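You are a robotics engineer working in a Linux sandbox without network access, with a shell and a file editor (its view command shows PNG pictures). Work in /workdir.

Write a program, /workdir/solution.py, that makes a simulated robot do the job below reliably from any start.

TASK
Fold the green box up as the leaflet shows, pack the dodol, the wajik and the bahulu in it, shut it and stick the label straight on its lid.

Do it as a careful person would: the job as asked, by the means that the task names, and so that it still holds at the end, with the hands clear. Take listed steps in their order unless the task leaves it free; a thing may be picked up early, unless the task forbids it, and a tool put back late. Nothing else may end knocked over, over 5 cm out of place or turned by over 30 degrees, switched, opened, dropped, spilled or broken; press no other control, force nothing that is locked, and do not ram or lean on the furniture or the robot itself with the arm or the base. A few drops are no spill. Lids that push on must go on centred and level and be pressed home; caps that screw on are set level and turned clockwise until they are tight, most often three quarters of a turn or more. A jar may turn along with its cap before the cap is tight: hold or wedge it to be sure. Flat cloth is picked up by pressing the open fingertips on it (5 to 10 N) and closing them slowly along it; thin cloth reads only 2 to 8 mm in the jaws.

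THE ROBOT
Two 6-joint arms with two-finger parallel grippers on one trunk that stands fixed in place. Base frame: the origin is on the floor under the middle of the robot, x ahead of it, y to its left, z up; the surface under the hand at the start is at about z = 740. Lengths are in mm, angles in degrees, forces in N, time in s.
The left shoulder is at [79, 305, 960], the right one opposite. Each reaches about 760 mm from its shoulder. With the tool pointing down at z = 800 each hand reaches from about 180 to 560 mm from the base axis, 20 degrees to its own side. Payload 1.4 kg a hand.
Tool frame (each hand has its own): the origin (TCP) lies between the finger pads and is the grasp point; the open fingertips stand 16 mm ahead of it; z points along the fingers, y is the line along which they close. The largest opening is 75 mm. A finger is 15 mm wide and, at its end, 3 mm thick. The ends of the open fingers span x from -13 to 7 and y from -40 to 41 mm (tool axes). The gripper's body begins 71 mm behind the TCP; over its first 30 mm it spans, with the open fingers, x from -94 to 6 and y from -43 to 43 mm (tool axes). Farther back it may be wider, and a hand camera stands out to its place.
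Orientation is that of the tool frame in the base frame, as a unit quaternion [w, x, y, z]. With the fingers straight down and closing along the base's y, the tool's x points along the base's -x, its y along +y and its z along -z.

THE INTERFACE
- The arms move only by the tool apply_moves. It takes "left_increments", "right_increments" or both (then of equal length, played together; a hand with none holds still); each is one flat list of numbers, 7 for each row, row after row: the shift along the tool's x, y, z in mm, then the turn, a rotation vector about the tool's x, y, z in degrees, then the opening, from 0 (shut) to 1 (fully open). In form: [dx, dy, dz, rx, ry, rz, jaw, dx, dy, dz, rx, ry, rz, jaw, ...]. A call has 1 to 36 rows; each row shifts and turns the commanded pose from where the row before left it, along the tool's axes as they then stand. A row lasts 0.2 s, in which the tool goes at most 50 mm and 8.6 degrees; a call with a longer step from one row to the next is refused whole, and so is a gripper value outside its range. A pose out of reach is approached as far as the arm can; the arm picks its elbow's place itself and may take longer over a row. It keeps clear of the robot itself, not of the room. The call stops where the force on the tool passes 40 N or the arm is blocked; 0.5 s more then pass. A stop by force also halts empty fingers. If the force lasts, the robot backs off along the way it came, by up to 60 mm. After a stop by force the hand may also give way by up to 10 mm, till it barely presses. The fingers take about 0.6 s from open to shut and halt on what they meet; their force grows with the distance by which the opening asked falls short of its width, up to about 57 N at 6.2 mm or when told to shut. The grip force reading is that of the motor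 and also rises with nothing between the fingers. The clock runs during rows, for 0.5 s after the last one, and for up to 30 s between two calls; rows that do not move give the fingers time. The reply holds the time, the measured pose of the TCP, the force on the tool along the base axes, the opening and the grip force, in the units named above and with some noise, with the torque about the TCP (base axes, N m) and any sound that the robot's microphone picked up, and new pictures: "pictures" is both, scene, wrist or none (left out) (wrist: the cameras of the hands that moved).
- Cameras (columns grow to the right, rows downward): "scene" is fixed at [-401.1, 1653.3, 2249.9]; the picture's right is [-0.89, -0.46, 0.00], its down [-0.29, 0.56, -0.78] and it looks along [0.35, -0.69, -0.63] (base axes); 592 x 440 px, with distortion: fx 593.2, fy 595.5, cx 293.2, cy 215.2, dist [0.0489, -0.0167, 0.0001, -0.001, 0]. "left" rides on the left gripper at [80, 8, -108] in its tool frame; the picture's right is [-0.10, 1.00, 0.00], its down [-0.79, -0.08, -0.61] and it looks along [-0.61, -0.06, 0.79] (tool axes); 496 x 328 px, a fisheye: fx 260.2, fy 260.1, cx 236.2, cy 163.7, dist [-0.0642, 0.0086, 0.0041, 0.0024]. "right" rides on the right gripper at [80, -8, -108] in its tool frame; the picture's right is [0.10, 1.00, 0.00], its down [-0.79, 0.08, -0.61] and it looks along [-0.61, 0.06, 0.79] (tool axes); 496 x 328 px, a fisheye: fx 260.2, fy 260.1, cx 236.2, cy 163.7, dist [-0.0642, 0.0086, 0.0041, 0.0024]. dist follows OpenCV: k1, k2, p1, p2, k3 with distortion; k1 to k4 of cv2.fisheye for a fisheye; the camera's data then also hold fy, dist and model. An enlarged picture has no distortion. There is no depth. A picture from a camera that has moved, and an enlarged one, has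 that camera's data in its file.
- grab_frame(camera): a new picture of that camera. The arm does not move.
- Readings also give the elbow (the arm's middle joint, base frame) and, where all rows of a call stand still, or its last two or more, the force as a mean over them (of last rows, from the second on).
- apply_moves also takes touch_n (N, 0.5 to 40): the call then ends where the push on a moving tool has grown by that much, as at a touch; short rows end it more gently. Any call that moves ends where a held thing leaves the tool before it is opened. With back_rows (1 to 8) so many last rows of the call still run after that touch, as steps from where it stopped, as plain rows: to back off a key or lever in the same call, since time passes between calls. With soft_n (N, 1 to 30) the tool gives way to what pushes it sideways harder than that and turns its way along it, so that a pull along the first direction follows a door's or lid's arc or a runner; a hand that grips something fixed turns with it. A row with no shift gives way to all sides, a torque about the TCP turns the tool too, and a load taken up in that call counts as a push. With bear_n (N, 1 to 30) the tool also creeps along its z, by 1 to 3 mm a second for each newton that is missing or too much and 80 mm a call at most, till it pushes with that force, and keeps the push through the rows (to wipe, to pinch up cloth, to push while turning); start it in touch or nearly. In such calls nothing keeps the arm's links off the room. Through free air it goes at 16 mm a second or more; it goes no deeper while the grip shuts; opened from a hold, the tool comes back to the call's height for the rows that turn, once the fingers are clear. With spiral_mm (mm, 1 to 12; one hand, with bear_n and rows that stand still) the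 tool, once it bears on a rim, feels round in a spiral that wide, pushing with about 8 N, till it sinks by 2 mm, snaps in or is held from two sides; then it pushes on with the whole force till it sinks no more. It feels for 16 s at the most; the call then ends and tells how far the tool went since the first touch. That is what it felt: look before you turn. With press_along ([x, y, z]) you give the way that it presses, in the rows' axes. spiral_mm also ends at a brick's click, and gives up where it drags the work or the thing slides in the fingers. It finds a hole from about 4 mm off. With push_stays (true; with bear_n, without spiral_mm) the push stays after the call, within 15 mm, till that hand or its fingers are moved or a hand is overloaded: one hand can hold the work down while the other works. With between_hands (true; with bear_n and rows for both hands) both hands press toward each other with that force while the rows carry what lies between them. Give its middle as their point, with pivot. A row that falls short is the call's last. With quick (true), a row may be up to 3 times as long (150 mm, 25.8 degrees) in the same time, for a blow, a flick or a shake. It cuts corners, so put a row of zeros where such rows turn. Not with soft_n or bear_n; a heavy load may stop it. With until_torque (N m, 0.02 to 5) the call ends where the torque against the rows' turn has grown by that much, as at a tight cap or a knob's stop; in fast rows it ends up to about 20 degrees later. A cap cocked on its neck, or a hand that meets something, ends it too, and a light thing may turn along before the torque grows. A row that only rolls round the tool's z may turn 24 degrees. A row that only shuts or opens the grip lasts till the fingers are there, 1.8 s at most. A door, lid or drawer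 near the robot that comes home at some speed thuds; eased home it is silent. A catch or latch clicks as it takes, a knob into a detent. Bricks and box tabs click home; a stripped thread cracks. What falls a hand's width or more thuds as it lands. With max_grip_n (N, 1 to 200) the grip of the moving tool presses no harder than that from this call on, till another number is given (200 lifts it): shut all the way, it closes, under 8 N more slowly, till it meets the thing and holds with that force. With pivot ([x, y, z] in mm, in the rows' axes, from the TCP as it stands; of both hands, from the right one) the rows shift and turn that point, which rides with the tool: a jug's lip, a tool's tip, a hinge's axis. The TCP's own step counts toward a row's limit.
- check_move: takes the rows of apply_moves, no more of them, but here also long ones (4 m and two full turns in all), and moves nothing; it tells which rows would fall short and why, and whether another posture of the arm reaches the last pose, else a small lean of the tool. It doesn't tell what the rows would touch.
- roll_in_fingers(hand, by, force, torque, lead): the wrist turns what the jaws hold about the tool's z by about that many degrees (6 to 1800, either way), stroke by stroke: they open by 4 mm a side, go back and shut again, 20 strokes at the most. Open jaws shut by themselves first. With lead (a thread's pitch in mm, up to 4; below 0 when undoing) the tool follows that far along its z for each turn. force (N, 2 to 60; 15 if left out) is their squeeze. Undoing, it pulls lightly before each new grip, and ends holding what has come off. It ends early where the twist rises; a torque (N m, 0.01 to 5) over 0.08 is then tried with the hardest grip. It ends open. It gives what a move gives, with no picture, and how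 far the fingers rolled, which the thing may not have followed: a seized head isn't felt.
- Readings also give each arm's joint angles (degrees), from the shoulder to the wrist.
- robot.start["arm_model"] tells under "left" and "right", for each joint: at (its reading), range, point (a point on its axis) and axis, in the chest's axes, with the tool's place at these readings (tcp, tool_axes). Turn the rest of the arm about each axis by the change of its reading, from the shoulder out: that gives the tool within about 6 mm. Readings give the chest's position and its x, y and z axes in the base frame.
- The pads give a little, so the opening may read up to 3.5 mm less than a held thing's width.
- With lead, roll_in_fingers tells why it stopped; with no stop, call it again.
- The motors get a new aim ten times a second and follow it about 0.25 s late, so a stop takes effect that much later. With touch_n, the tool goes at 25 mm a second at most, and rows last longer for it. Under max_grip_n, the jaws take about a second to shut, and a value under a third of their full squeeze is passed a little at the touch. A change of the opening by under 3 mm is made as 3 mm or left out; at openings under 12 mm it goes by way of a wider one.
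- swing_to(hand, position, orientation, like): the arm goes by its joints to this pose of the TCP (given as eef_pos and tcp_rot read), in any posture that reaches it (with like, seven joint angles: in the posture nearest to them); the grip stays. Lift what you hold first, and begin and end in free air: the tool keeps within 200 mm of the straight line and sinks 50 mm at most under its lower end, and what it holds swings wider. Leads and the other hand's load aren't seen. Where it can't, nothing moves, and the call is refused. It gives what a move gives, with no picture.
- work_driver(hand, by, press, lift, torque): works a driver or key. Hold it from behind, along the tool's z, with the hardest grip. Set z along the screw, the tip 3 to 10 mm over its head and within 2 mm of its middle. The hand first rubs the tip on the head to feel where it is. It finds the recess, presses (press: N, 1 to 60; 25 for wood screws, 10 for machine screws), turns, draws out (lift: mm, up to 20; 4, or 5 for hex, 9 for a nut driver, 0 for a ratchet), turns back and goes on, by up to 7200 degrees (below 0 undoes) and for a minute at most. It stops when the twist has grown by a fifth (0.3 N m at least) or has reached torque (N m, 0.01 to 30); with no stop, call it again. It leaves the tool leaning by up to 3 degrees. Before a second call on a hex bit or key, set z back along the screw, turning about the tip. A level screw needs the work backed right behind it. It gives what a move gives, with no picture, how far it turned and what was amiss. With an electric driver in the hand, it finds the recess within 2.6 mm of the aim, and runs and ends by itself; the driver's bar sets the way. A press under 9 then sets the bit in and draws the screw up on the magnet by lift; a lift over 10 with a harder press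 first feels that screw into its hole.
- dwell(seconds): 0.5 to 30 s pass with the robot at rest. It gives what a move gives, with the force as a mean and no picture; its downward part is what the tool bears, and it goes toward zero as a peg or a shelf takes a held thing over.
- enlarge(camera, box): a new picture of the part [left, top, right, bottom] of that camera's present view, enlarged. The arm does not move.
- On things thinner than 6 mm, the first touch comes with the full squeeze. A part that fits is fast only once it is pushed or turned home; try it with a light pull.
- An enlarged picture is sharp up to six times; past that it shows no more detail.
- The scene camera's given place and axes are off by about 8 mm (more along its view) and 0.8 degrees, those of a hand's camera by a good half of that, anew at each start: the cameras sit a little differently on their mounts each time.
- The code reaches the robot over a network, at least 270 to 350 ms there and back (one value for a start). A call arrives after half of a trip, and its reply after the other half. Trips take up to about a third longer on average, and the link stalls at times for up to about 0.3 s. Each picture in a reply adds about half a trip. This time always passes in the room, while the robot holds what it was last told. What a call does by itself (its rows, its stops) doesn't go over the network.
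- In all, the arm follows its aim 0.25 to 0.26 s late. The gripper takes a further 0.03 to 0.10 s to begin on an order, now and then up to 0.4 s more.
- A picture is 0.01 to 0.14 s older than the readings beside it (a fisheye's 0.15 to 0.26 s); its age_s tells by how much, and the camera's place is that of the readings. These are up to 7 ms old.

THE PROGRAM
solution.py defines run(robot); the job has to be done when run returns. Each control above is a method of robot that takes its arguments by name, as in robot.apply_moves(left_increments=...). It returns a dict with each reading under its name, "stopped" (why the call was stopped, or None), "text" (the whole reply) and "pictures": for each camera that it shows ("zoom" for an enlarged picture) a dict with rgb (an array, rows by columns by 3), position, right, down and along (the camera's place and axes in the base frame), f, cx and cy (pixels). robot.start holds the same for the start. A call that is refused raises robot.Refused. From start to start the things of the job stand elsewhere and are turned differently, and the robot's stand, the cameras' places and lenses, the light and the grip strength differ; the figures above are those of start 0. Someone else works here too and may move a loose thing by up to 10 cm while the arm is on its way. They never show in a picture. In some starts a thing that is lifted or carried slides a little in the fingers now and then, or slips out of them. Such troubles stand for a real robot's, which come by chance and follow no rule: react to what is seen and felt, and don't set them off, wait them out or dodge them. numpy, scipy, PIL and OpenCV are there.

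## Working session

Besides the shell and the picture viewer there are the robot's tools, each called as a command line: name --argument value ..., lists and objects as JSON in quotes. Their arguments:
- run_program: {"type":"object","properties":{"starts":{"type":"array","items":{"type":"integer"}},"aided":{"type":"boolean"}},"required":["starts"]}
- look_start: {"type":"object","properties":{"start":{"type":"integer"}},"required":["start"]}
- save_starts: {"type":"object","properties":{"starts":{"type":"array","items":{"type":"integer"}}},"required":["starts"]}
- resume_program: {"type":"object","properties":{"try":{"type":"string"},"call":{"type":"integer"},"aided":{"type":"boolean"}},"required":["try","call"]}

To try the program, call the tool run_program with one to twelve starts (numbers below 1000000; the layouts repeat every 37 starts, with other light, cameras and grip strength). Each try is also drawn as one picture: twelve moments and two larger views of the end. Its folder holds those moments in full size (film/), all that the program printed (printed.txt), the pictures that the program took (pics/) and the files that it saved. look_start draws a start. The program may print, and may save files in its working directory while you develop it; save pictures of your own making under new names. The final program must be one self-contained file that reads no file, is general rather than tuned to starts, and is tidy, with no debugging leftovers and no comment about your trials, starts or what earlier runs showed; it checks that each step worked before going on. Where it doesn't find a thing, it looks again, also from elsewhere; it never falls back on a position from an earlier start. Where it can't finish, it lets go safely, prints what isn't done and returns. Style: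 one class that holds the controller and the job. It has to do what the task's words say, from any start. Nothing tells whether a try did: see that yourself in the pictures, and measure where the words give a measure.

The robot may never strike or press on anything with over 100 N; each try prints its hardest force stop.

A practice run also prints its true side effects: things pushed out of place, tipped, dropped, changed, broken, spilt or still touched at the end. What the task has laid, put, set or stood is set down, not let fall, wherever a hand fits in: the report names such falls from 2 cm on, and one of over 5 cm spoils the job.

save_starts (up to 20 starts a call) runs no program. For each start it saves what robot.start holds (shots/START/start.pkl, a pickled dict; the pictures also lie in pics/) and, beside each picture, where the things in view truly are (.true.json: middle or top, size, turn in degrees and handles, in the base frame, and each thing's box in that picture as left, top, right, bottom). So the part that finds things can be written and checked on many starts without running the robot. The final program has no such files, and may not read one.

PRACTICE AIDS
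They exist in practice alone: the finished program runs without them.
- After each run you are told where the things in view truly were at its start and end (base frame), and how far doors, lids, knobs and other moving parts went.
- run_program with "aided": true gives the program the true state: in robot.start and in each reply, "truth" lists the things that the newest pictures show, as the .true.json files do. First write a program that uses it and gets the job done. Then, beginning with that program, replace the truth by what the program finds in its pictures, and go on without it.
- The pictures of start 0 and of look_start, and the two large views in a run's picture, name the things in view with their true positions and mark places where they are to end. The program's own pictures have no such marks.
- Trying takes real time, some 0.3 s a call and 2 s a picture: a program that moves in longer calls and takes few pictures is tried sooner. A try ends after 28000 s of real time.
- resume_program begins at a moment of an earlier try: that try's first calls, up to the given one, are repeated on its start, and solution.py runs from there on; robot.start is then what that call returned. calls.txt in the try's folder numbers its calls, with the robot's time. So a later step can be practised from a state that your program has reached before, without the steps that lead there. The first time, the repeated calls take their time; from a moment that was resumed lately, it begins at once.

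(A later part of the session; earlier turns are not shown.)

View /workdir/v/a.png

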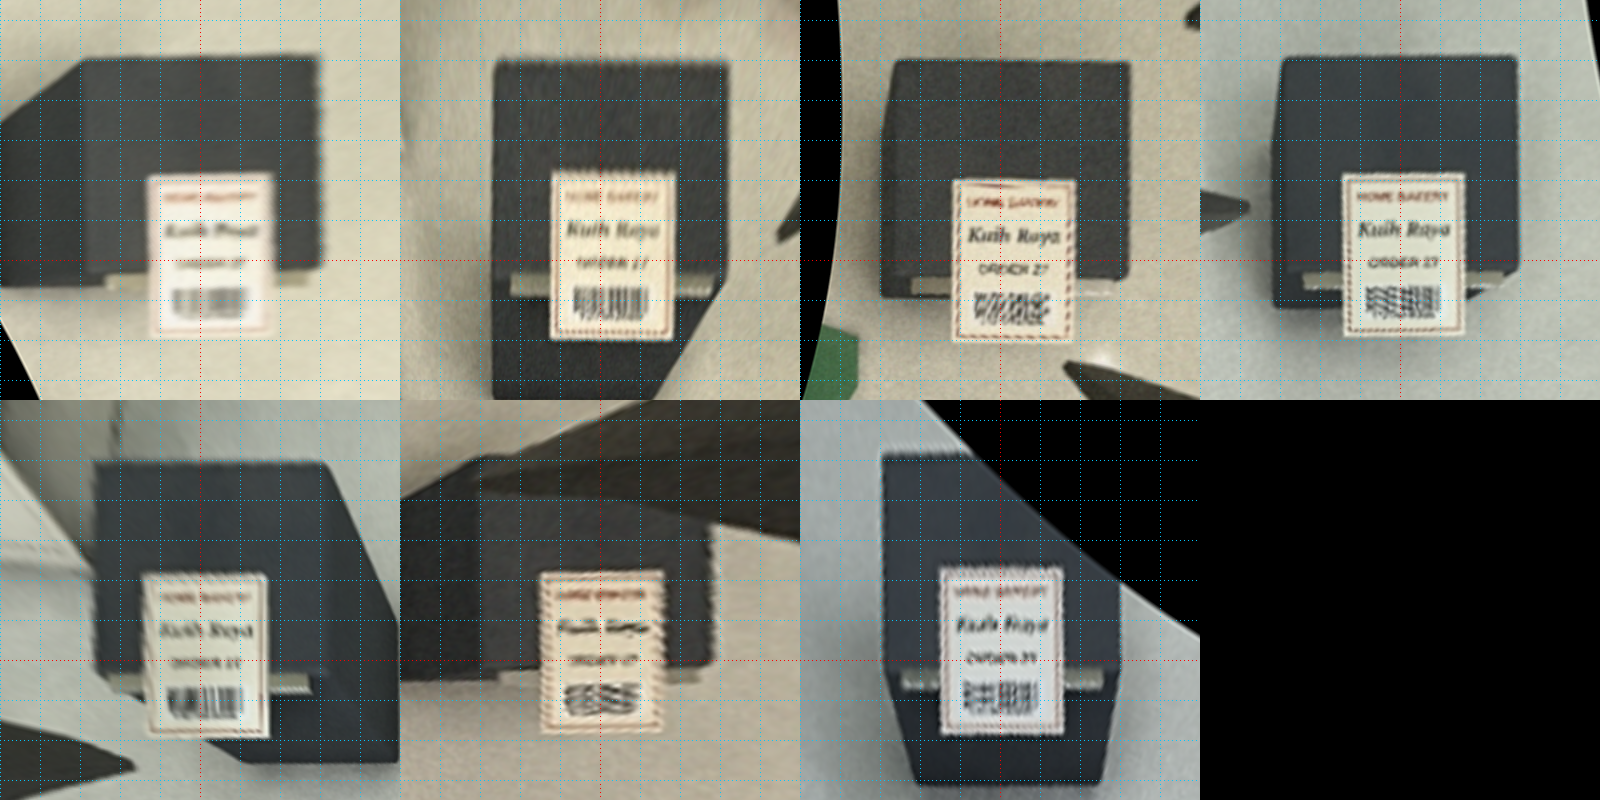

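```bash
cd /workdir; for s in 21 58; do echo "##### $s"; sed -n '/^edge/,$p' runs/025_start$s/out.txt | grep -v "thing \(feeder\|label\|wajik\|bahulu\)\|^steps" | sed 's/ B[0-9].*//; s/  */ /g' | cut -c1-230 | head -56; done
```

```text
##### 21
edge 189.4475322848807 offset [8.5 0.1] -0.5857452213925718 t 95.5
 thing dodol far 475 at [532.3 225.6] 3 off [ 1.3 -4. ] 0.7
peels 7
middle [ 0. 170. 3.]
[46] near t=102.0 | r tip[309.2 36.7 90.4] err[ 0.1 0.2 -2.3] F[-0.2 -2.1 1.2] w44.1
[49] on t=105.5 | r tip[310.6 54.2 72.5] err[-0.9 0.3 -2.5] F[0.4 0.9 0.3] w44.1
[52] pinch t=109.2 | r tip[310.3 56. 84.9] err[-1.1 2.7 9.2] F[ 0.5 -0.5 0.5] w0.3
[54] off t=114.0 | r tip[308.4 24.4 161.3] err[1.1 0.1 1.3] F[-0.9 -0. -1.5] w0.3
=== lay the label by right t=114.0 cost -46 along [ 0. 5.7 -8.2] box [331.7 -76.2 -74.6] 
 look right [57] hits 136 0.95 misfit 4 place [331.8 -76.2 -74.6] 0.1s
[58] near t=119.4 | r tip[ -0.1 171.1 64.6] err[-0.8 -1.9 -3.9] F[-0.7 0.6 0.9] w0.3
[61] down t=125.5 | r tip[ -0.6 151.5 13.2] err[-1.2 5.4 8.1] F[ 1.8 -2.9 6.8] w0.3
[65] leave t=136.0 | r tip[ 0.4 102.2 70.8] err[-0.6 -2.1 -0. ] F[ 0. 1.2 -0.9] w20.4 | l tip[-20.1 192.3 7.2] err[-1.3 -3.6 7.1] F[-3.2 -1. 12.2] w0.0
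 look right [69] hits 130 0.89 misfit 0 place [336.2 -73.6 -75.9] NEW 0.1s
 look right [71] hits 92 0.88 misfit 4 place [336.2 -74.5 -75.7] 0.1s
LABEL False None true [ 0.5 166. 0. ] -0.907829207121568 {'name': 'label', 'centre': [489.0, -29.0, 744.0], 'size': [60.0, 80.0, 0.0], 'yaw': -76.0, 'tilt': 0, 'foot_top_z': [743.0, 745.0]}
 thing dodol far 300 at [534.2 228.2] 3 off [-0.6 -6.5] 0.7
[77] near t=149.3 | l tip[-252.7 267.1 23.4] err[-2.4 -0.9 -2.1] F[-0.3 0.8 0.4] w68.1
[79] down t=151.7 | l tip[-249.5 267.4 2.6] err[ 0.9 -0.5 1.1] F[-0.4 0.6 3.3] w68.1
[82] jaw t=155.1 | l tip[-249. 269.1 2.2] err[1.4 1.2 0.7] F[0.4 0.7 1.7] w56.1
SNAG the dodol is not in the fingers
 look left [88] hits 247 0.94 misfit 1 place [333.9 -74. -75.6] NEW 0.1s
PUT dodol {'name': 'dodol', 'centre': [517.0, 173.0, 749.0], 'size': [46.0, 85.0, 18.0], 'yaw': -177.0, 'tilt': 0, 'foot_top_z': [740.0, 758.0]}
 thing dodol far 300 at [526.8 167.2] 2 off [0.4 0.6] 0.1
 thing dodol far 300 at [526.8 167.2] 2 off [0.4 0.6] 0.1
[97] near t=181.9 | l tip[-472.2 94.4 22.1] err[-2. -5.7 -4.9] F[0. 0.2 0.8] w68.1
[100] down t=185.4 | l tip[-469.6 91.7 0.6] err[ 0.5 -8.4 -2.4] F[ 0.7 -1.6 7.8] w67.8
[103] jaw t=188.9 | l tip[-470.4 100.1 2.7] err[-0.2 -0. -0.3] F[-0.1 1.6 0.2] w54.9
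SNAG the wajik is not in the fingers
 look left [108] hits 277 0.83 misfit 0 place [333.1 -74.9 -75.8] NEW 0.1s
PUT wajik {'name': 'wajik', 'centre': [301.0, 406.0, 749.0], 'size': [46.0, 85.0, 18.0], 'yaw': -122.0, 'tilt': 0, 'foot_top_z': [740.0, 758.0]}
 thing dodol far 300 at [526.8 167.2] 2 off [0.4 0.6] 0.1
 thing dodol far 300 at [526.8 167.2] 2 off [0.4 0.6] 0.1
 thing dodol far 316 at [527.3 171.2] 2 off [-0.2 -3.4] -0.0
[115] near t=206.6 | l tip[-270.1 182.3 25. ] err[-1.5 -0. -2. ] F[0.8 0.5 0.4] w68.1
[118] down t=210.3 | l tip[-270.8 179.5 1.4] err[-2.2 -2.8 -1.6] F[-0.4 0. 0.7] w68.1
[121] jaw t=213.9 | l tip[-267.6 185.4 6.2] err[1.1 3.1 3.2] F[-0.7 -0.1 -1.1] w51.9
SNAG the bahulu is not in the fingers
 look left [125] hits 123 0.95 misfit 0 place [334.1 -74.1 -75.7] NEW 0.1s
PUT bahulu {'name': 'bahulu', 'centre': [433.0, 232.0, 749.0], 'size': [46.0, 85.0, 18.0], 'yaw': -87.0, 'tilt': 0, 'foot_top_z': [740.0, 758.0]}
 thing dodol far 316 at [527.3 171.2] 2 off [-0.2 -3.4] -0.0
 thing dodol far 316 at [527.3 171.2] 2 off [-0.2 -3.4] -0.0
ALL DONE
[127] end t=221.1
##### 58
edge 188.88143965384188 offset [ 7.9 -1. ] -0.3655424234612801 t 96.5
 thing dodol far 363 at [532.9 223.4] 3 off [-0.6 -0.7] 0.5
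peels 7
middle [ 0. 170. 3.]
[70] near t=134.5 | r tip[307.3 33. 90.2] err[-0.1 -2.1 -2.5] F[ 0.2 -0.5 0.7] w44.0
[73] on t=137.9 | r tip[310. 49.9 75.7] err[ 0.1 -2.6 0.7] F[ 0.3 -1. 0.6] w44.0
[77] pinch t=142.7 | r tip[312.6 55.9 86.7] err[ 2.8 4. 11. ] F[-0.5 -0.6 0.4] w0.3
[79] off t=147.6 | r tip[304.4 22.6 160.3] err[-1.2 -0.3 0.3] F[-0.4 0.4 -2.4] w0.3
=== lay the label by right t=147.6 cost -46 along [ 0. 5.7 -8.2] box [331.5 -76. -74.4] 
 look right [82] hits 161 0.94 misfit 4 place [331.4 -76.1 -74.4] 0.2s
[83] near t=153.2 | r tip[ 0.5 168.7 65.7] err[-1.4 -5. -2.8] F[ 0.3 -0.1 -0.3] w0.3
[86] down t=159.4 | r tip[ 2.1 152.5 13.6] err[0.4 5.8 8.7] F[ 0.7 -1.6 7.1] w0.3
[90] leave t=170.2 | r tip[ 2.4 103.5 67.3] err[ 0.6 -1.4 -3.4] F[-0.3 2.3 -0.7] w20.2 | l tip[-17.8 192.9 7.3] err[ 0.9 -3. 7.3] F[-2.5 -0.3 12. ] w0.0
 look right [95] hits 167 0.96 misfit 1 place [337. -74.8 -74.8] NEW 0.1s
=== press the label on by right t=178.4 cost -28 along [-1.7 1.7 -9.7] box [337. -74.8 -74.8] 
 look right [97] hits 158 0.95 misfit 2 place [337.3 -74.9 -75. ] 0.1s
[98] near t=183.8 | r tip[ 3.6 165.7 16.3] err[-0.4 -2. -1.9] F[ 0.1 -0.4 0.4] w0.0
[102] press t=201.7 | r tip[ 19.4 165. 8.8] err[-3.6 -2.6 -3.4] F[-0. -0.1 -1.1] w0.0
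[103] leave t=203.5 | r tip[ 20.3 165.1 70.9] err[-3. -2.4 -2.3] F[-0.5 0. -0.8] w0.0
 look right [104] hits 171 0.90 misfit 3 place [333.6 -76.7 -76.6] NEW 0.1s
 look right [106] hits 145 0.88 misfit 1 place [334. -77.2 -76.5] 0.2s
LABEL True (array([ 1.8, 165.8]), np.float64(-179.62161445028028)) true [ 1.3 164.9 0. ] 0.18118190189319286 {'name': 'label', 'centre': [487.0, -36.0, 743.0], 'size': [60.0, 80.0, 0.0], 'yaw': -76.0, 'tilt': 0, 'foot_top_z': [743
 thing dodol far 300 at [530.8 223.9] 3 off [ 1.5 -1.3] 0.5
[112] near t=214.1 | l tip[-253.7 259.5 23.5] err[-0.8 -2.2 -1.9] F[-0.5 0.2 1.1] w67.8
[115] down t=217.6 | l tip[-253.3 260.5 1. ] err[-0.3 -1.2 -0.5] F[-1.1 -0. 3.7] w67.8
[117] jaw t=222.2 | l tip[-252.3 264. 1.3] err[ 0.7 2.3 -0.1] F[-0.3 -0.9 1.1] w45.6
[118] up t=223.9 | l tip[-254. 258.3 51.8] err[-1. -3.4 -4.6] F[-0.5 -0.2 -1.5] w45.6
=== put the dodol by left t=223.9 cost -30 along [ 0. 2.4 -9.7] box [334. -77.2 -76.5] 
 look left [121] hits 256 0.93 misfit 14 place [333.3 -75.9 -76.7] 0.1s
[123] near t=237.9 | l tip[56.9 -5.7 23.5] err[-2.4 -2.3 -5.4] F[ 1.8 -0.4 -0.1] w45.6
[126] down t=241.6 | l tip[58.8 -4.1 5.7] err[-0.7 -0.6 0.8] F[-1. -0.4 3.5] w45.6
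[128] jaw t=244.2 | l tip[59.7 -3.6 6.3] err[ 0.2 -0.2 1.5] F[ 0.3 -0.8 1.8] w55.4
[129] up t=246.1 | l tip[58.9 -3.1 85.5] err[ 0.1 0.1 -4.4] F[-1.2 -0.5 0.1] w55.6
PUT dodol {'name': 'dodol', 'centre': [343.0, -130.0, 752.0], 'size': [46.0, 85.0, 18.0], 'yaw': -76.0, 'tilt': 0, 'foot_top_z': [743.0, 761.0]}
 thing dodol far 999 at [ 349.6 -133.2] 103 off [-0.1 -0.6] -0.4
 thing dodol far 300 at [ 352.7 -133.1] 104 off [0.5 2.5] 0.6
 thing dodol far 300 at [ 352.7 -133.1] 104 off [0.5 2.5] 0.6
[137] near t=261.6 | l tip[-472.2 86.6 24.6] err[-0.1 -2.6 -2.4] F[-0.7 0.3 -0.1] w68.9
[140] down t=265.3 | l tip[-471.7 85.8 1. ] err[ 0.5 -3.4 -2. ] F[0.2 0.5 0. ] w68.9
[143] jaw t=268.7 | l tip[-472.1 87.8 2.4] err[ 0.1 -1.4 -0.6] F[-0.4 0.5 -0.4] w58.0
SNAG the wajik is not in the fingers
 look left [148] hits 291 0.87 misfit 0 place [333.6 -76.3 -76.6] NEW 0.1s
PUT wajik {'name': 'wajik', 'centre': [301.0, 406.0, 749.0], 'size': [46.0, 85.0, 18.0], 'yaw': -122.0, 'tilt': 0, 'foot_top_z': [740.0, 758.0]}
 thing dodol far 300 at [ 352.7 -133.1] 104 off [0.5 2.5] 0.6
 thing dodol far 300 at [ 352.7 -133.1] 104 off [0.5 2.5] 0.6
 thing dodol far 300 at [ 352.7 -133.1] 104 off [0.5 2.5] 0.6
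[155] near t=284.7 | l tip[-272.5 177. 30. ] err[1.1 1.1 3. ] F[0.3 0.1 0.9] w67.8
[158] down t=288.2 | l tip[-273.4 177.8 6. ] err[0.2 1.9 3. ] F[-0.5 0.7 0.4] w67.8
[160] jaw t=290.7 | l tip[-273. 176.4 3.5] err[0.6 0.5 0.5] F[-0.8 -1.5 1. ] w52.9
SNAG the bahulu is not in the fingers
 look left [164] hits 135 0.98 misfit 1 place [333.5 -76.2 -76.5] NEW 0.1s
PUT bahulu {'name': 'bahulu', 'centre': [433.0, 231.0, 749.0], 'size': [46.0, 85.0, 18.0], 'yaw': -87.0, 'tilt': 0, 'foot_top_z': [740.0, 758.0]}
 thing dodol far 300 at [ 352.7 -133.1] 104 off [0.5 2.5] 0.6
 thing dodol far 300 at [ 352.7 -133.1] 104 off [0.5 2.5] 0.6
ALL DONE
[166] end t=297.6
```

```bash
cd /workdir; grep -n "FRIC" lib1.py | head -3; cat > t6.py <<'EOF'
import os,sys; os.chdir('/workdir/sim/out/smoke_start23')
exec(open('/workdir/solution.py').read())
class F: Refused=RuntimeError; start={}
P=__import__('builtins').print
p=resumed(F(),'/workdir/runs/025_start23/ck2_call49.pkl')
steps=[(r,f(*a)) for r,f,*a in p.flap_steps('right inner',35,115,0)]
job=p.arrange(steps[0][1],p.box); a=p.arms['right']; G=job.step.goals[job.index]
q=p.motor_angles('right',p.box@G)[0]
for k in range(6):
    T,pts,ax=p.chain(a,q[k]); J=np.vstack([np.cross(ax,T[:3,3]-pts).T/1000,ax.T]); M=np.linalg.inv(J.T)[:3]*(DEAD_BAND/SOFTNESS)
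    S=np.transpose(choices(*[(-1,1)]*6)); j=job.step.jaws[job.index,k]
    P(q[k],norm(S@M.T).max().round(1),j.round(),carry(G[k],[(x,y*j/2,0) for x in (-6,6) for y in (-1,1)]).ravel())
EOF
python3 t6.py; ls runs/025_start23/pics | sed -n 40,64p | tr '\n' ' '; cat runs/025_start23/printed.txt | head -20
```

```text
1:FRIC=np.array([.22,.9,.62,.63,.48,.5]); KP=np.array([80,80,80,10,10,10.])
29:        return s.kin[h].fk(np.clip(q+FRIC*s.sg[h]+np.degrees(tau/KP),s.kin[h].rng[:,0]+.3,s.kin[h].rng[:,1]-.3))
73:                e=s.qg[h]-s.qr(h); s.sg[h]=np.where(abs(e)>.15,np.where(np.sign(e)==np.sign(s.sg[h]),s.sg[h]+e/FRIC,np.sign(e)),s.sg[h])
[ 13.9  13.5 142.4  -9.2  80.9  20.5] 8.6 52.0 [245.8  10.7  43.3 196.9  10.7  61.  243.7   0.3  37.6 194.8   0.3  55.4]
[ 16.7  23.  143.4 -20.1  82.4  22.8] 8.6 52.0 [231.7  10.7   4.5 182.8  10.7  22.2 229.7   0.3  -1.2 180.8   0.3  16.6]
[ 16.9  22.9 143.3 -19.9  82.6  23. ] 8.6 28.0 [219.   10.7   9.1 192.7  10.7  18.6 217.    0.3   3.4 190.6   0.3  13. ]
[ 17.1  20.8 143.  -17.6  82.7  23.2] 8.6 21.0 [214.7  10.7  18.9 195.2  10.7  26.  212.6   0.3  13.3 193.1   0.3  20.4]
[ 17.8  19.1 142.5 -15.5  83.   23.8] 8.6 15.0 [208.7  10.7  27.9 194.1  10.7  33.1 206.6   0.3  22.2 192.1   0.3  27.5]
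[ 18.9  17.7 141.9 -13.6  83.6  24.6] 8.6 11.0 [201.1  10.7  35.6 190.6  10.7  39.5 199.1   0.3  30.  188.6   0.3  33.8]
047_right.png 050_right.json 050_right.png 052_right.json 052_right.png 055_right.json 055_right.png 064_right.json 064_right.png 066_right.json 066_right.png 074_right.json 074_right.png 076_right.json 076_right.png 084_right.json 084_right.png 086_right.json 086_right.png 093_right.json 093_right.png 096_right.json 096_right.png 101_zoom.json 101_zoom.png 
```

```bash
cd /workdir; grep -h "SOUND" runs/02[45]*/out.txt | sort | uniq -c | head; cat ed.py; grep -n "CREASE\|self.k\b\|s\.k\b\|latch\|click" sim/sim.py | cut -c1-260; cut -c1-700 v/dry_a.txt v/dry_b.txt | sed 's/^\([0-9]*\) .*cpu [0-9]* |/\1/; s/.*\(bwall\|!where_it_is !where\)/ \1/' | sed 's/!no_free_way/NF/g; s/!where_it_is/W/g; s/takedodol//; s/raiseleft/Al/g; s/raiseright/Ar/g; s/rollleft/Rl/g; s/rollright/Rr/g; s/>[-0-9,]*/>/g' | cut -c1-230
```

```text
def edit(f,*pairs):
    f='/workdir/'+(f if '/' in f else 'src/'+f); s=open(f).read()
    for a,b in pairs:
        if isinstance(a,tuple):
            i=s.index(a[0]); j=s.index(a[1],i) if a[1] else len(s); s=s[:i]+b+s[j:]
        else:
            assert a in s,(f,a); s=s.replace(a,b)
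    open(f,'w').write(s)
 W W not done: the lid is not shut
 W W not done: the lid is not shut
 W W not done: the lid is not shut
 W W not done: the lid is not shut
 W W not done: the lid is not shut
 W W
 bwall Plfe Prbe > Plbe Prfe Al Rl Ar > Rr putdodol putdodol putwajik NF putwajik putwajik putwajik NF putwajik putwajik putwajik NF putwajik putwajik putwajik NF putwajik putwajik putwajik NF putwajik putwajik putwajik NF putwaji
 W W not done: the lid is not shut
 bwall Plfe Plbe Prfe Prbe Al > Rl Ar Rr > > > > > > > > > > > > not done: the dodol is not packed
 bwall Plfe Prfe NF Prbe NF Prfe NF Prbe NF Prfe NF Prbe NF Prfe NF Prbe NF > Plbe NF Prfe Prbe Plbe NF Plbe NF Plbe NF > Plbe Al Rl Ar Rr putdodol > > > > > > > > > > > > not done: the wajik 
 W W not done: the lid is not shut
 bwall Plbe Prfe > Plfe Prbe Al > Rl > Ar Rr putdodol putdodol NF putdodol putdodol putdodol NF putdodol putdodol putdodol NF putdodol putdodol putdodol NF putdodol putdodol putdodol NF putdodol putdodol putdodol NF putdodol putdo
 W W not done: the lid is not shut
 bwall Plfe Prfe NF Prfe NF Prfe NF Prfe > Prbe Plbe NF Plbe Al Rl Ar Rr > > > > > > > > > > > > not done: the dodol is not packed
 W W not done: the lid is not shut
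 W W not done: the lid is not shut
 bwall Plfe Prbe NF Prbe > Plbe Prfe Al Rl Ar > Rr NF NF NF NF NF NF NF NF NF NF NF NF not done: the dodol is not packed
 W W not done: the lid is not shut
 W W not done: the lid is not shut
 W W not done: the lid is not shut
 W W not done: the lid is not shut
 bwall Plfe NF Plbe NF Prbe Plfe NF Plbe Plfe > Prfe Al Rl Ar Rr putdodol putdodol putwajik makeroom putbahulu NF putbahulu putbahulu putbahulu NF putbahulu putbahulu putbahulu NF putbahulu putbahulu putbahulu NF putbahulu putbahu
 bwall Plfe NF Plbe Prbe Plfe NF Plfe > Prfe Al Rl Ar > Rr NF Rr NF Rr NF Rr NF > Rr putdodol putwajik makeroom putbahulu NF putbahulu putbahulu putbahulu NF putbahulu putbahulu putbahulu NF putbahulu putbahulu putbahulu NF putbah
 W W not done: the lid is not shut
 W W not done: the lid is not shut
 bwall Plfe Prfe NF Prfe NF Prfe NF Prfe > Prbe > Plbe Al Rl Ar > Rr NF NF NF NF NF NF NF NF NF NF NF NF not done: the dodol is not packed
 W W not done: the lid is not shut
```

```bash
cd /workdir; python3 - <<'EOF'
from ed import edit
edit('10_arm.py',
 ("jaws[done] / OPEN]", "min(jaws[done] / OPEN, 1)]"),
 ("""            n = max(way.get("rows", 1), int(np.ceil(max(norm(line) / way.get("step", step), norm(turn) / 7.5) - 1e-6)))
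""","""            landing = -line[2] / 6 * (end[2, 3] - abs(end[2, 1]) * jaw / 2 < TABLE + 12)
            n = max(way.get("rows", 1), int(np.ceil(max(norm(line) / way.get("step", step), norm(turn) / 7.5, landing) - 1e-6)))
"""),
 ("""    def wait(self, seconds):""","""    def await_jaws(self, h):
        \"\"\"Gives closing fingers the time to meet what is between them.\"\"\"
        for _ in range(5):
            before = self.width(h)
            self.reply = self.robot.apply_moves(**{h + "_increments": [0] * 7})
            if before - self.width(h) < 0.5:
                return

    def wait(self, seconds):"""))
edit('40_fold.py',
 ("""        if not 0.8 < self.width(job.hand) < 6:""","""        if self.width(job.hand) > 4:
            self.await_jaws(job.hand)
        if not 0.8 < self.width(job.hand) < 6:"""),
 ("""            return to(placed(frame[:3, :3] @ turns, edge - frame[:3, :3] @ panel.way * deep, at), jaw=jaw,
                      angles=self.flap_at(name, a), **more)""","""            goal = placed(frame[:3, :3] @ turns, edge - frame[:3, :3] @ panel.way * deep, at)
            low = 2 - goal[:, 2, 3] + abs(goal[:, 2, 1]) * jaw / 2 + abs(goal[:, 2, 0]) * 6.3
            return to(goal @ shift(np.outer(np.maximum(low, 0) / goal[:, 2, 2].clip(max=-0.3), Z)), jaw=jaw,
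                      angles=self.flap_at(name, a), **more)"""))
edit('50_pack.py',
 ("""        self.play(job, "jaw", max_grip_n=SWEET_GRIP)
""","""        self.play(job, "jaw", max_grip_n=SWEET_GRIP)
        self.await_jaws(h)
"""))
edit('25_things.py',
 (('    def notice(self, view):','    def in_tray'),'''    def notice(self, view):
        """Notes the sweets that a view shows whole. Returns their poses."""
        found = {}
        for name, mask in self.wrappers(view).items():
            mask = cv2.morphologyEx(np.uint8(mask) * view.free, cv2.MORPH_OPEN, np.ones((2, 2), np.uint8))
            options = []
            for place, sides in self.footprints(view, cv2.morphologyEx(mask, cv2.MORPH_CLOSE, np.ones((7, 7), np.uint8))):
                far = norm(place[:3, 3] - self.eye(view)[:3, 3])
                off = abs(sides - SWEET[:2]).max() / (4.2 + 0.012 * far + 15 * self.in_tray(place))
                if off < 1 and far < 700 and self.table_edge < place[0, 3] < self.table_edge + 620:
                    options.append((off, far, place))
            if options:
                _, far, found[name] = min(options, key=lambda option: option[0])
                old_far, old = self.things.get(name, (999, np.eye(4)))
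                if far < max(old_far, 330) or norm(old[:3, 3] - found[name][:3, 3]) > 0.04 * far:
                    self.note(name, found[name], far)
        return found

    def spot_label(self, view, middle, reach, on_lid=False):
        """The pose of a light oblong within reach of a point, with the dark feeder on three sides or the lid all around."""
        red = view.rgb[..., 0] / np.percentile(view.rgb[..., 0], 90)
        light, eye = np.where(view.free, red, np.nan), inv(self.eye(view))
        rim = np.array([(1, -1), (1, 1), (-1, 1), (-1, -1), (1, -1)]) * LABEL / 2
        points, ways = dotted(rim if on_lid else np.maximum(rim[:4], (-99, -6)), 5)

        def contrast(places, inside, outside, every=1):
            local = carry(eye @ planar(*places.T, middle[2])[:, None], np.stack([
                np.c_[points + ways[:, ::-1] * (d, -d), 0 * points[:, 0]][::every] for d in (-inside, outside)]))
            return np.moveaxis(sample(light, project(view.camera, local)), 1, 0)

        def match(places):
            inner, outer = contrast(places, 13, 10, 3)
            return np.nan_to_num(np.clip(inner, 0.5, 0.7) - np.clip(outer, 0.5, 0.7), nan=-0.02).mean(1) * 5

        grid = np.stack(choices(*(np.arange(-reach, reach, 10.0) + v for v in middle[:2])), -1)
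        grid = grid[(grid[:, 0] > self.table_edge + 40) & (norm(carry(eye, np.c_[grid, middle[2] + 0 * grid[:, 0]])) < 650)]
        ring = np.c_[cos(np.arange(0, 360, 30)), sin(np.arange(0, 360, 30)), np.zeros(12)]
        inner, outer = (sample(light, project(view.camera, carry(eye @ planar(*grid.T, 0, middle[2]), ring * r))) for r in (20, 56))
        grid = grid[((inner > 0.55).sum(1) > 7) & ((outer < 0.5).sum(1) > 3)]
        if not len(grid):
            return None
        places = np.c_[np.repeat(grid, 24, 0), np.tile(np.arange(0, 360, 15), len(grid))]
        places = places[np.argsort(-match(places))[:8]]
        for size in (6, 4, 3, 2, 1, 0.6, 0.4):
            places = np.vstack([places, np.repeat(places, 60, 0) + self.random.normal(0, size, (60 * len(places), 3))])
            steps = np.nan_to_num(np.subtract(*contrast(places, min(size, 1) + 0.6, size + 0.8))).mean(1)
            places = places[np.argsort(-steps - match(places) * min(size / 2, 1))[:8]]
        return planar(*places[0], middle[2]) if match(places[:1])[0] > 0.7 else None

    def seek_label(self):
        """Finds the label on its feeder and looks at it from close by."""
        for attempt in range(20):
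            if "label" in self.things and attempt % 4 < 3:
                place = self.things["label"][1]
                view = self.view_of("right", place, np.r_[LABEL + 30, 0], (190, 260))
            else:
                place = planar(self.table_edge + self.random.uniform(150, 380), self.random.uniform(-480, -200), 0)
                view = self.view_of("right", place, np.array([200, 200, 0]), (340, 430))
            if view and self.note_label(view) < 300:
                return
        raise Snag("the label can't be found")

    def note_label(self, view):
        """Notes the label and its feeder if a view shows them. Returns how far from the camera they are."""
        place = self.spot_label(view, (self.table_edge + 300, -350, TABLE + FEEDER[2]), 330)
        if place is None:
            return 999
        self.note("label", place)
        self.note("feeder", place @ shift(0, 40, -FEEDER[2]))
        return norm(place[:3, 3] - self.eye(view)[:3, 3])

'''),
 (('    def footprints','    def wrappers'),'''    def footprints(self, view, mask):
        """For each whole blob of a mask, the rectangle (pose, sides) on which it stands if it is as high as a sweet."""
        eye, whole = self.eye(view), cv2.erode(view.free, np.ones((5, 5), np.uint8), borderValue=0)
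        for blob in cv2.findContours(mask, cv2.RETR_EXTERNAL, cv2.CHAIN_APPROX_NONE)[0]:
            ways = rays(view.camera, blob[:, 0]) @ eye[:3, :3].T
            if len(blob) < 50 or ways[:, 2].max() > -0.12 or whole[blob[:, 0, 1], blob[:, 0, 0]].mean() < 0.95:
                continue
            area, cut = cv2.intersectConvexConvex(*(
                cv2.convexHull(np.float32(eye[:2, 3] + ways[:, :2] / ways[:, 2:] * (TABLE + z - eye[2, 3]))) for z in (0, SWEET[2])))
            if area > 500:
                middle, sides, yaw = cv2.minAreaRect(cut)
                yield planar(*middle, yaw + 90 * (sides[0] > sides[1])), np.sort(sides)

'''),
 (('    def seek(self, name):','    def find_table_edge'),'''    def seek(self, name):
        """Looks at a sweet from close by. If it isn't there, looks in the box and all over the table."""
        spots = [(x, y) for y in (320, 120, 480, -100) for x in (self.table_edge + 130, self.table_edge + 340)]
        for attempt in range(24):
            if name in self.things and attempt % 3 < 2:
                place = self.things[name][1]
                view = self.view_of("left" if place[1, 3] > -60 else "right", place, SWEET, (210, 290))
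            elif self.angles["left outer"] > 60 and attempt % 6 in (0, 2):
                view = self.view_inside()
            else:
                spots.append(spots.pop(0))
                view = self.view_of("left", planar(*spots[-1], 0), np.array([200, 200, 0]), (340, 430))
            if view and name in view.found and norm(self.eye(view)[:3, 3] - view.found[name][:3, 3]) < 380:
                return self.note(name, view.found[name], 300)
        raise Snag(f"the {name} can't be found")

'''))
edit('60_work.py',("""            self.notice(view)
        self.seek("label")""","""            self.notice(view)
            if view.hand == "right" and "label" not in self.things:
                self.note_label(view)
        self.seek_label()"""))
edit('50_pack.py',('self.seek("label")','self.seek_label()'),
 (("""            light = (view.rgb / self.arms["right"]""","        return None\n\n    def stick_label"),"""            place = self.spot_label(view, carry(self.box, middle), 45, True)
            return None if place is None else inv(self.box) @ place
"""),
 ("""spots = carry(place, [(x, y, middle[2]) for""","""spots = carry(place, [(x, y, 0) for"""))
edit('ex/dev.py',("        if r.get('stopped')","        for l in r.get('text', '').split('\\n'):\n            if re.search('click|thud|sound|hear|microph|crack', l): say('   TEXT', l[:200])\n        if r.get('stopped')"))
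EOF
cat > t6.py <<'EOF'
from vw import *
for s in (9,8,19,25,22,21,58,23):
    p,V=load(f'runs/025_start{s}'); p.table_edge={9:144,22:224,21:189,58:189,8:193,19:223}.get(s,200); L=truth_pose(p,'label',815); out=[]; T=0; miss=0
    fs=sorted(glob.glob(f'runs/025_start{s}/pics/*_right.png')+glob.glob(f'runs/025_start{s}/pics/*_left.png'))[:44]
    for f in fs:
        v=pic(p,f); p.things={}; t=time.time(); far=p.note_label(v); T+=time.time()-t
        px=project(v.camera,carry(inv(p.eye(v))@L,[(-40,-5,0),(40,-5,0),(40,50,0),(-40,50,0)])); vis=(sample(np.float32(v.free),px,0)>.9).all()
        if far<999: d=inv(L)@p.things['label'][1]; out.append('%s:%d(%.0f,%.0f,%.1f)'%(os.path.basename(f)[:3],far,*d[:2,3],heading(d)))
        elif vis and norm(p.eye(v)[:3,3]-L[:3,3])<600: out.append('%s:MISS%d'%(os.path.basename(f)[:5],norm(p.eye(v)[:3,3]-L[:3,3])))
    print(s,'%.2fs'%(T/len(fs)),*out)
EOF
python3 t6.py
```

```text
9 0.03s 000:422(4,4,0.6) 004:290(-240,122,112.7) 009:443(-179,8,-30.7) 014:514(-124,376,156.2) 016:368(-211,-20,-12.5) 029:556(-125,374,154.6) 033:133(-137,-51,75.1) 035:313(3,4,1.0) 043:225(-312,-60,60.0) 046:335(-267,12,66.1) 051:267(-177,310,54.7) 053:367(5,1,2.8) 056:328(5,3,1.0) 058:445(-130,351,-11.9) 066:353(4,2,1.2) 076:364(3,3,0.1) 085:440(-176,329,-132.0) 092_r:MISS351 095:337(6,1,0.8) 102:302(4,-0,0.7) 104:440(-137,291,88.0)
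8 0.04s 000:528(-155,-65,175.9) 006:381(-136,-96,177.1) 009:429(8,5,-1.7) 011:235(-139,-10,169.5) 014:275(-29,-197,133.6) 016:449(5,2,-0.6) 019:532(14,7,0.5) 021:562(11,11,-2.1) 024:454(-219,-82,-177.7) 028:247(28,-272,81.2) 033:404(5,3,-1.0) 044:604(2,-3,-1.0) 046:501(-232,186,-178.5) 049:477(3,-6,179.3) 051:255(6,0,179.5) 054:259(7,0,179.2) 059:252(4,1,-0.2) 061:246(4,1,-0.5) 063:354(2,2,-0.6) 066:252(4,1,-0.1) 068:246(6,2,-0.6) 073:257(5,1,-0.4) 075:259(6,0,-0.4) 078:368(-109,-14,177.4) 080:249(4,2,-0.9) 083:259(6,3,-1.0) 085:395(5,-4,177.2) 088:253(2,0,-0.2) 090:242(2,-1,179.2) 092:171(-11,-178,129.1) 095:254(7,3,-1.3) 097:252(7,0,-0.4) 099:508(-266,89,-11.0) 102:258(8,2,-1.1) 104:249(5,1,-0.1) 106:320(-206,27,-161.2)
19 0.03s 018:509(5,9,0.7) 027:339(7,7,1.6) 042:228(-156,-247,87.7) 045:254(-197,-226,114.1) 047:254(-256,-136,134.7) 050:659(-4,14,-59.1) 058:285(2,4,0.5) 061:383(3,2,-0.2) 063:253(4,3,0.3) 065:261(1,3,0.3) 068:491(224,-105,-72.4) 070:251(1,6,0.7) 072:286(1,6,0.5) 077:262(2,3,0.5) 079:259(3,3,-0.5) 082:496(-220,107,-22.1) 084:267(4,3,0.1) 086:261(4,3,0.2) 091:272(4,3,0.5) 093:268(2,5,-0.4) 098:267(4,5,-0.1) 100:279(1,5,0.4) 105:269(3,5,-0.1) 107:273(3,5,0.1) 109:299(3,6,0.7)
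25 0.03s 000:491(1,-0,-0.4) 009:550(-226,329,164.3) 014:629(7,3,2.7) 017:186(-316,7,155.0) 029:640(-214,359,160.3) 032:206(-329,-152,-27.3) 034:264(-318,-118,-27.1) 039:315(-383,11,20.2) 042:337(-360,-34,102.2) 044:411(-168,122,-58.4) 050:186(-271,23,29.1) 052:432(-219,276,37.9) 055:405(1,4,1.4) 057:350(-357,-134,66.0) 060:474(-0,2,0.7) 062:334(4,0,0.1) 065:365(4,3,1.2) 067:628(-2,1,0.3) 072:449(3,0,0.7) 074:391(2,1,0.3) 077:333(-354,-125,66.3) 079:431(1,2,1.1) 082:348(5,3,0.5) 084:352(3,3,0.0) 089:610(0,3,0.8) 091:306(4,0,0.7) 093:434(0,0,-0.2) 096:306(4,1,0.6) 098:296(5,2,0.3) 100:409(1,2,0.9) 102:309(4,1,0.6) 105:317(3,0,0.5) 107:378(5,-0,0.6)
22 0.03s 007:585(19,28,-2.2) 010:451(1,7,-179.6) 013:399(1,8,-178.1) 018:538(7,28,-0.2) 021:493(-1,-1,-179.9) 023:580(-302,1,-164.2) 026:381(-26,-343,175.4) 030:235(36,-196,169.3) 035:206(112,-245,47.7) 041:644(2,4,178.4) 043:556(2,8,178.1) 046:188(-14,-213,177.1) 057:372(1,3,180.0) 076:361(2,6,1.3) 091:287(-16,-179,97.3) 095:365(-1,1,-179.3) 102:376(2,3,0.6) 109:251(-10,-203,95.0)
21 0.03s 000:438(5,4,1.0) 004:601(17,6,1.3) 011:357(2,3,0.1) 014:381(5,7,0.0) 016:427(4,11,0.3) 019:442(-1,-2,-0.1) 021:603(-2,1,2.2) 024:377(-277,-99,-158.7) 028:309(2,6,0.2) 031:258(-188,6,167.7) 034:204(-133,-0,-165.9) 042:461(-6,1,0.5) 047:223(-98,12,-154.9) 050:466(4,9,-1.1) 052:272(5,1,-0.8) 055:284(5,-0,-0.5) 057:278(4,1,-0.0) 088:162(-286,14,95.6) 110:230(-193,8,148.1) 114:338(-287,212,50.2) 119:490(-345,-100,22.0) 137:579(-240,353,-150.3) 140:577(-195,359,102.0) 152:583(-192,368,104.3)
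58 0.04s 000:661(5,2,0.5) 000:506(4,4,0.7) 006:420(5,1,0.1) 009:451(6,1,-0.0) 017:425(3,3,177.6) 025:390(-274,-96,-158.5) 029:313(1,2,179.6) 035:215(-132,-2,-165.4) 043:281(-227,-9,141.7) 051:481(6,11,-0.2) 053:282(6,1,0.1) 056:271(4,-1,-0.3) 058:269(3,1,-0.1) 060:258(5,-0,0.0) 063:369(4,0,-0.4) 065:247(2,1,-0.1) 068:287(3,-0,0.5) 070:334(2,0,0.4) 072:272(4,-0,0.1) 075:236(4,-0,-0.2) 079:272(5,-1,-0.3) 082:274(3,1,0.0) 087:295(5,-2,-0.3) 119:410(-39,-143,-4.9) 129:150(-303,37,95.8) 132:136(-262,40,95.9) 149:211(-220,-216,9.8) 150:210(-220,-216,10.1)
23 0.04s 000:591(2,7,-0.7) 000:278(106,-220,128.3) 009:356(-3,9,-0.3) 014:402(-1,-1,179.3) 017:394(-52,-150,88.7) 022:353(-39,-118,-140.7) 025:226(102,-184,41.4) 029:405(1,4,-0.7) 032:277(-13,-99,174.9) 034:497(5,3,-179.3) 037:483(3,7,-2.2) 045:269(126,-221,-149.9) 047:299(40,-63,-138.4) 050:356(2,2,1.3) 052:279(2,3,-0.2) 055:221(-37,-56,-72.7) 064:150(21,-125,-15.6) 066:280(-5,20,1.8) 076:278(-0,17,5.2) 084:301(-34,-13,-145.4) 086:252(-15,-20,137.1) 093:361(-87,55,-11.9) 096:164(-7,-127,-23.1) 111:326(-118,-20,34.2) 112:326(-118,-20,34.0) 115:303(-81,-26,-139.3) 135:262(-62,-46,105.8) 153:258(-62,-46,105.6) 168:280(-49,-116,97.0) 170:264(-67,-46,119.2) 186:258(-76,-115,-159.9) 188:249(-57,-58,92.4) 203:397(11,-3,89.7) 206:253(-61,-53,115.5)
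```

```bash
cd /workdir; python3 - <<'EOF'
from ed import edit
edit('25_things.py',
 (('    def spot_label','    def seek_label'),'''    def spot_label(self, view, middle, reach, on_lid=False):
        """The pose of the light label within reach of a point: on the dark lid, or standing out from the dark feeder."""
        red, eye = view.rgb[..., 0] / np.percentile(view.rgb[..., 0], 90), self.eye(view)
        light = np.where(view.free, red, np.nan)

        def shades(places, points):
            frames = inv(eye) @ planar(*places.T, middle[2])
            return sample(light, project(view.camera, carry(frames, np.c_[points, 0 * points[:, 0]])))

        def share(hits, values):
            return hits.sum(1) / (hits.shape[1] - 0.7 * np.isnan(values).sum(1))

        def match(places):
            paper, ground = shades(places, np.transpose(choices((-21, 0, 21), (-5, 10, 22, 33)))), shades(places, dark)
            around = shades(places, beyond)
            hidden = (carry(inv(planar(*places.T)), eye[:3, 3])[:, :2] - (0, 44)) @ np.fix((beyond - (0, 44)) / 70).T > 50
            around = np.where(hidden | on_lid, np.nan, around)
            return share(paper > 0.6, paper) * share(ground < 0.55, ground) ** 2 * (1 - (around < 0.45).sum(1) / 6).clip(0)

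        dark = np.transpose(choices((-46, -40, 40, 46), (2, 22, 44)))
        dark = np.vstack([dark, -dark] if on_lid else [dark, np.transpose(choices((-44, -15, 15, 44), (52, 70, 86)))])
        beyond = np.array([(x, y) for x in (-76, 76) for y in (5, 30, 58, 85)] + [(x, 118) for x in (-42, -14, 14, 42)])
        places = np.stack(choices(*(np.arange(-reach, reach, 10.0) + v for v in middle[:2]), [0]), -1)
        places = places[(places[:, 0] > self.table_edge + 40) & (norm(places[:, :2] - eye[:2, 3]) < 480)]
        ring = np.c_[cos(np.arange(0, 360, 30)), sin(np.arange(0, 360, 30))]
        places = places[((shades(places, 20 * ring) > 0.6).sum(1) > 6) & ((shades(places, 56 * ring) < 0.55).sum(1) > 3)]
        if not len(places):
            return None
        places = (places[:, None] + np.outer(np.arange(0, 360, 15), Z)).reshape(-1, 3)
        places = places[np.argsort(-match(places))[:8]]
        rim = np.array([(1, -1), (1, 1), (-1, 1), (-1, -1), (1, -1)]) * LABEL / 2
        points, ways = dotted(rim if on_lid else np.maximum(rim[:4], (-99, -6)), 5)
        for size in (6, 4, 3, 2, 1, 0.6, 0.4):
            places = np.vstack([places, np.repeat(places, 60, 0) + self.random.normal(0, size, (60 * len(places), 3))])
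            inner, outer = (shades(places, points + ways[:, ::-1] * (d, -d)) for d in (-min(size, 1) - 0.6, size + 0.8))
            places = places[np.argsort(-np.nan_to_num(inner - outer).mean(1) - match(places) * min(size / 2, 1))[:8]]
        return planar(*places[0], middle[2]) if match(places[:1])[0] > 0.75 else None

'''))
EOF
sed -i "s/if far<999: d=inv(L)@p.things\['label'\]\[1\]; out.append(\(.*\))$/if far<999: d=inv(L)@p.things['label'][1]; good+=1; (norm(d[:2,3]-(4,2))>far\/50 or abs(heading(d))>2) and out.append(\1)/; s/miss=0/good=0/; s/print(s,/print(s,good,/" t6.py; python3 t6.py; cat > t7.py <<'EOF'
from vw import *
for s,ns in ((21,(69,71)),(58,(95,97,104,106))):
    p,V=load(f'runs/025_start{s}')
    for v in V:
        if v['n'] in ns:
            view=setup(p,v); L=p.spot_label(view,carry(p.box,(0,170,3)),45,True); t=v['truth']['label']; b=v['truth']['green box']; T=inv(planar(*b['centre'][:2],b['yaw']))@planar(*t['centre'][:2],t['yaw'])
            print(s,v['n'],None if L is None else ((inv(p.box)@L)[:2,3],heading(inv(p.box)@L).round(1)),T[:2,3],heading(T))
EOF
python3 t7.py
```

```text
9 11 0.06s 016_l:MISS570 046:338(-271,2,65.2) 058:454(-113,362,55.2) 104:441(-151,285,54.3)
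8 25 0.06s 019:290(-180,-168,130.1) 021_l:MISS547 038:258(-28,-169,113.2) 056:435(-132,10,171.2) 092_r:MISS319
19 19 0.05s
25 18 0.05s 017:187(-316,8,160.0) 057:511(-363,377,76.8) 079_r:MISS431 096:304(1,0,-4.2) 098:296(6,2,5.0) 100_r:MISS408 102:308(2,1,-2.5)
22 10 0.05s 007:286(-124,-265,-176.7) 010:458(1,15,-0.0) 013:404(2,14,0.9) 018_l:MISS511 035:251(-170,-281,-101.8) 043_r:MISS548 067:282(0,8,1.1)
21 11 0.05s 004_l:MISS584 016:427(4,11,-0.4) 042:468(1,3,11.4) 114_l:MISS585
58 20 0.06s 025:364(-236,-231,62.4)
23 11 0.06s 000_l:MISS585 009:355(-2,9,1.0) 014:401(-1,-1,-178.6) 034:502(6,8,2.1) 037:481(3,4,-2.3) 066_r:MISS262 076:192(-10,-220,-119.0) 086:195(-25,-221,-65.2) 111:304(-105,-44,-146.8) 112:304(-105,-44,-146.5)
21 69 (array([  4.6, 173.6]), np.float64(177.8)) [  2.3 167.1] -1.000000000000003
21 71 (array([  2.4, 167.9]), np.float64(-0.8)) [  2.3 167.1] -1.000000000000003
58 95 (array([  4.2, 172. ]), np.float64(179.3)) [  0.6 164.5] -7.020453458250373e-16
58 97 (array([  3.5, 166. ]), np.float64(-0.3)) [  0.6 164.5] -7.020453458250373e-16
58 104 (array([  7.4, 160.5]), np.float64(-1.2)) [  1.8 164.4] 2.881424302194025e-16
58 106 (array([  2.6, 166. ]), np.float64(180.0)) [  1.8 164.4] 2.881424302194025e-16
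```

```bash
cd /workdir; cat > t7.py <<'EOF'
from vw import *
ims=[]
for s,ns in ((9,(46,58)),(8,(19,56)),(25,(17,98)),(22,(7,)),(23,(76,111))):
    p,V=load(f'runs/025_start{s}'); p.table_edge={9:144,22:224,21:189,58:189,8:193,19:223}.get(s,200)
    for n in ns:
        v=pic(p,glob.glob(f'runs/025_start{s}/pics/{n:03d}_*.png')[0]); p.things={}; p.note_label(v); im=np.uint8(v.camera['rgb']*(0.6+0.4*v.free[...,None]))
        if p.things:
            L=p.things['label'][1]
            for poly in ([(-30,-40,0),(30,-40,0),(30,40,0),(-30,40,0)],[(-58,-9,0),(58,-9,0),(58,98,0),(-58,98,0)]): cv2.polylines(im,[project(v.camera,carry(inv(p.eye(v))@L,poly)).astype(int)],True,(255,0,0))
        ims.append(im)
save('a',ims,3)
EOF
python3 t7.py
```

```text
(no output)
```

View /workdir/v/a.png

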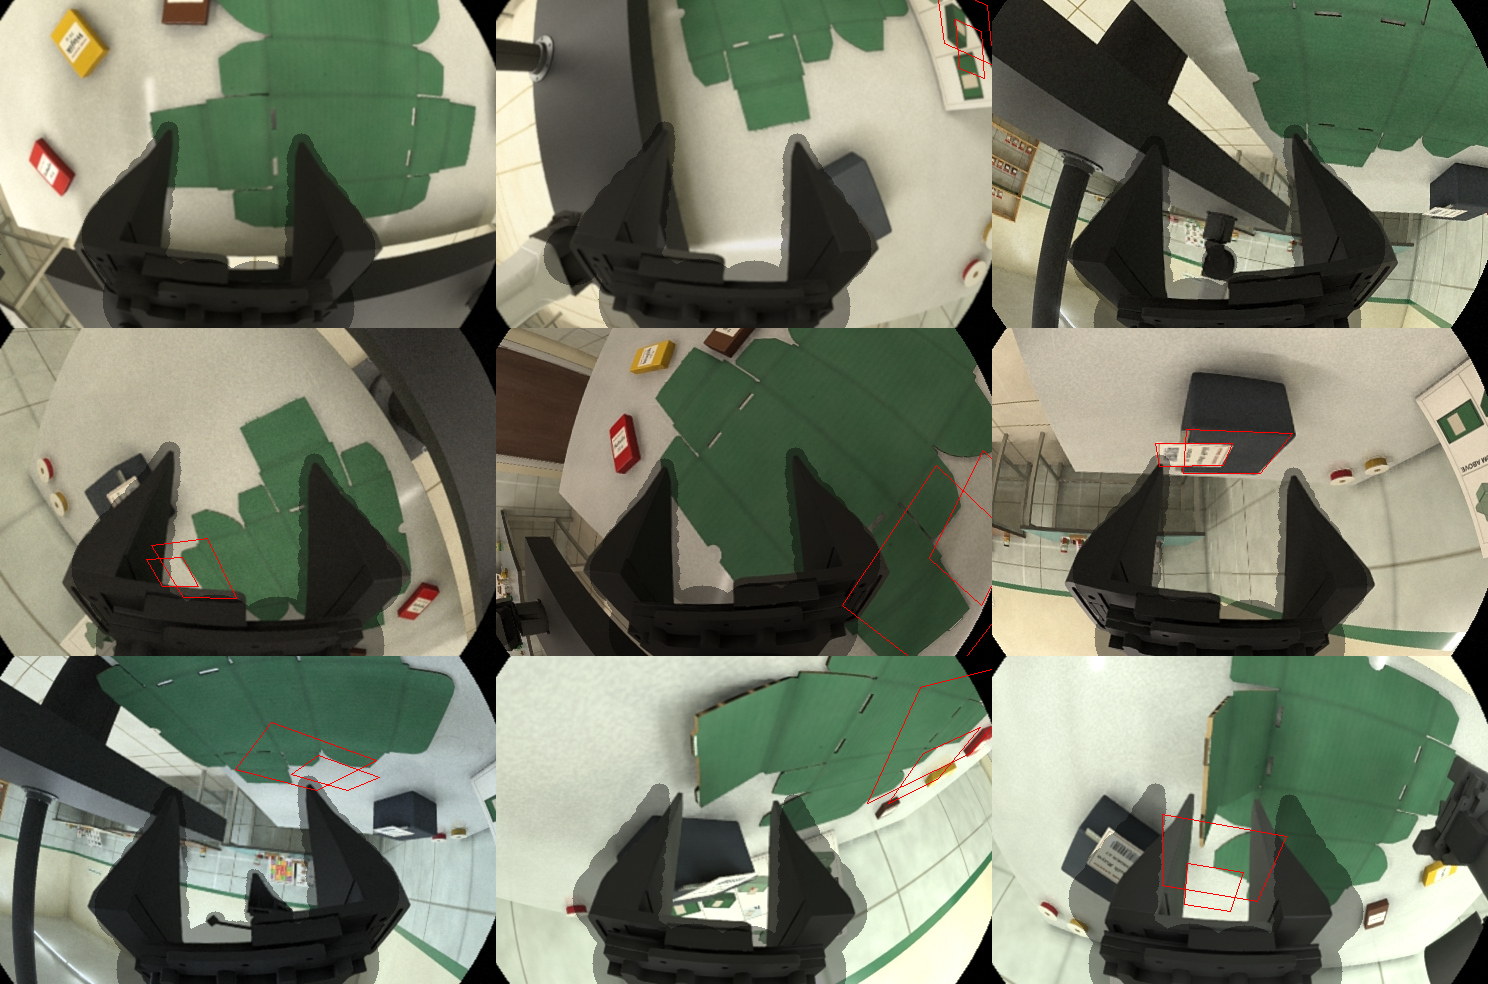

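```bash
cd /workdir; python3 - <<'EOF'
from ed import edit
edit('25_things.py',
 ("light = np.where(view.free, red, np.nan)","light = np.where(view.free & (on_lid | (view.green < 0.2 * view.light + 3)), red, np.nan)"),
 ("0.7 * np.isnan(values)","0.5 * np.isnan(values)"),
 ("""            hidden = (carry(inv(planar(*places.T)), eye[:3, 3])[:, :2] - (0, 44)) @ np.fix((beyond - (0, 44)) / 70).T > 50
""","""            hidden = (carry(inv(planar(*places.T)), eye[:3, 3])[:, :2] - (0, 44)) @ np.sign(np.fix((beyond - (0, 44)) / 70)).T > 50
"""),
 ("""[(x, 118) for x in (-42, -14, 14, 42)])""","""[(x, y) for x in (-44, -14, 14, 44) for y in (-56, 118)])"""),
 ("(norm(places[:, :2] - eye[:2, 3]) < 480)","(norm(places[:, :2] - eye[:2, 3]) < 1.8 * (eye[2, 3] - middle[2]))"))
EOF
python3 t6.py
```

```text
9 6 0.04s 016_l:MISS570 092_r:MISS351
8 19 0.04s 019_l:MISS517 021_l:MISS547 033_r:MISS400 049_r:MISS482 092_r:MISS319 095:239(4,-15,-9.4)
19 18 0.04s 018_l:MISS500
25 12 0.03s 055_r:MISS404 079_r:MISS431 096_r:MISS303 098_r:MISS291 100_r:MISS408 102_r:MISS306 105_r:MISS314
22 3 0.02s 007_l:MISS552 010_l:MISS445 013_l:MISS391 018_l:MISS511 021_l:MISS494 043_r:MISS548 076_r:MISS358
21 6 0.02s 004_l:MISS584 014_l:MISS373 016_l:MISS416 019_l:MISS443 042_r:MISS467 050_r:MISS457 114_l:MISS585
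58 16 0.04s 017_l:MISS421 051_r:MISS469
23 4 0.02s 000_l:MISS585 009:356(-3,10,-2.4) 014_l:MISS402 034_r:MISS494 037_r:MISS476 066_r:MISS262 076_r:MISS265
```

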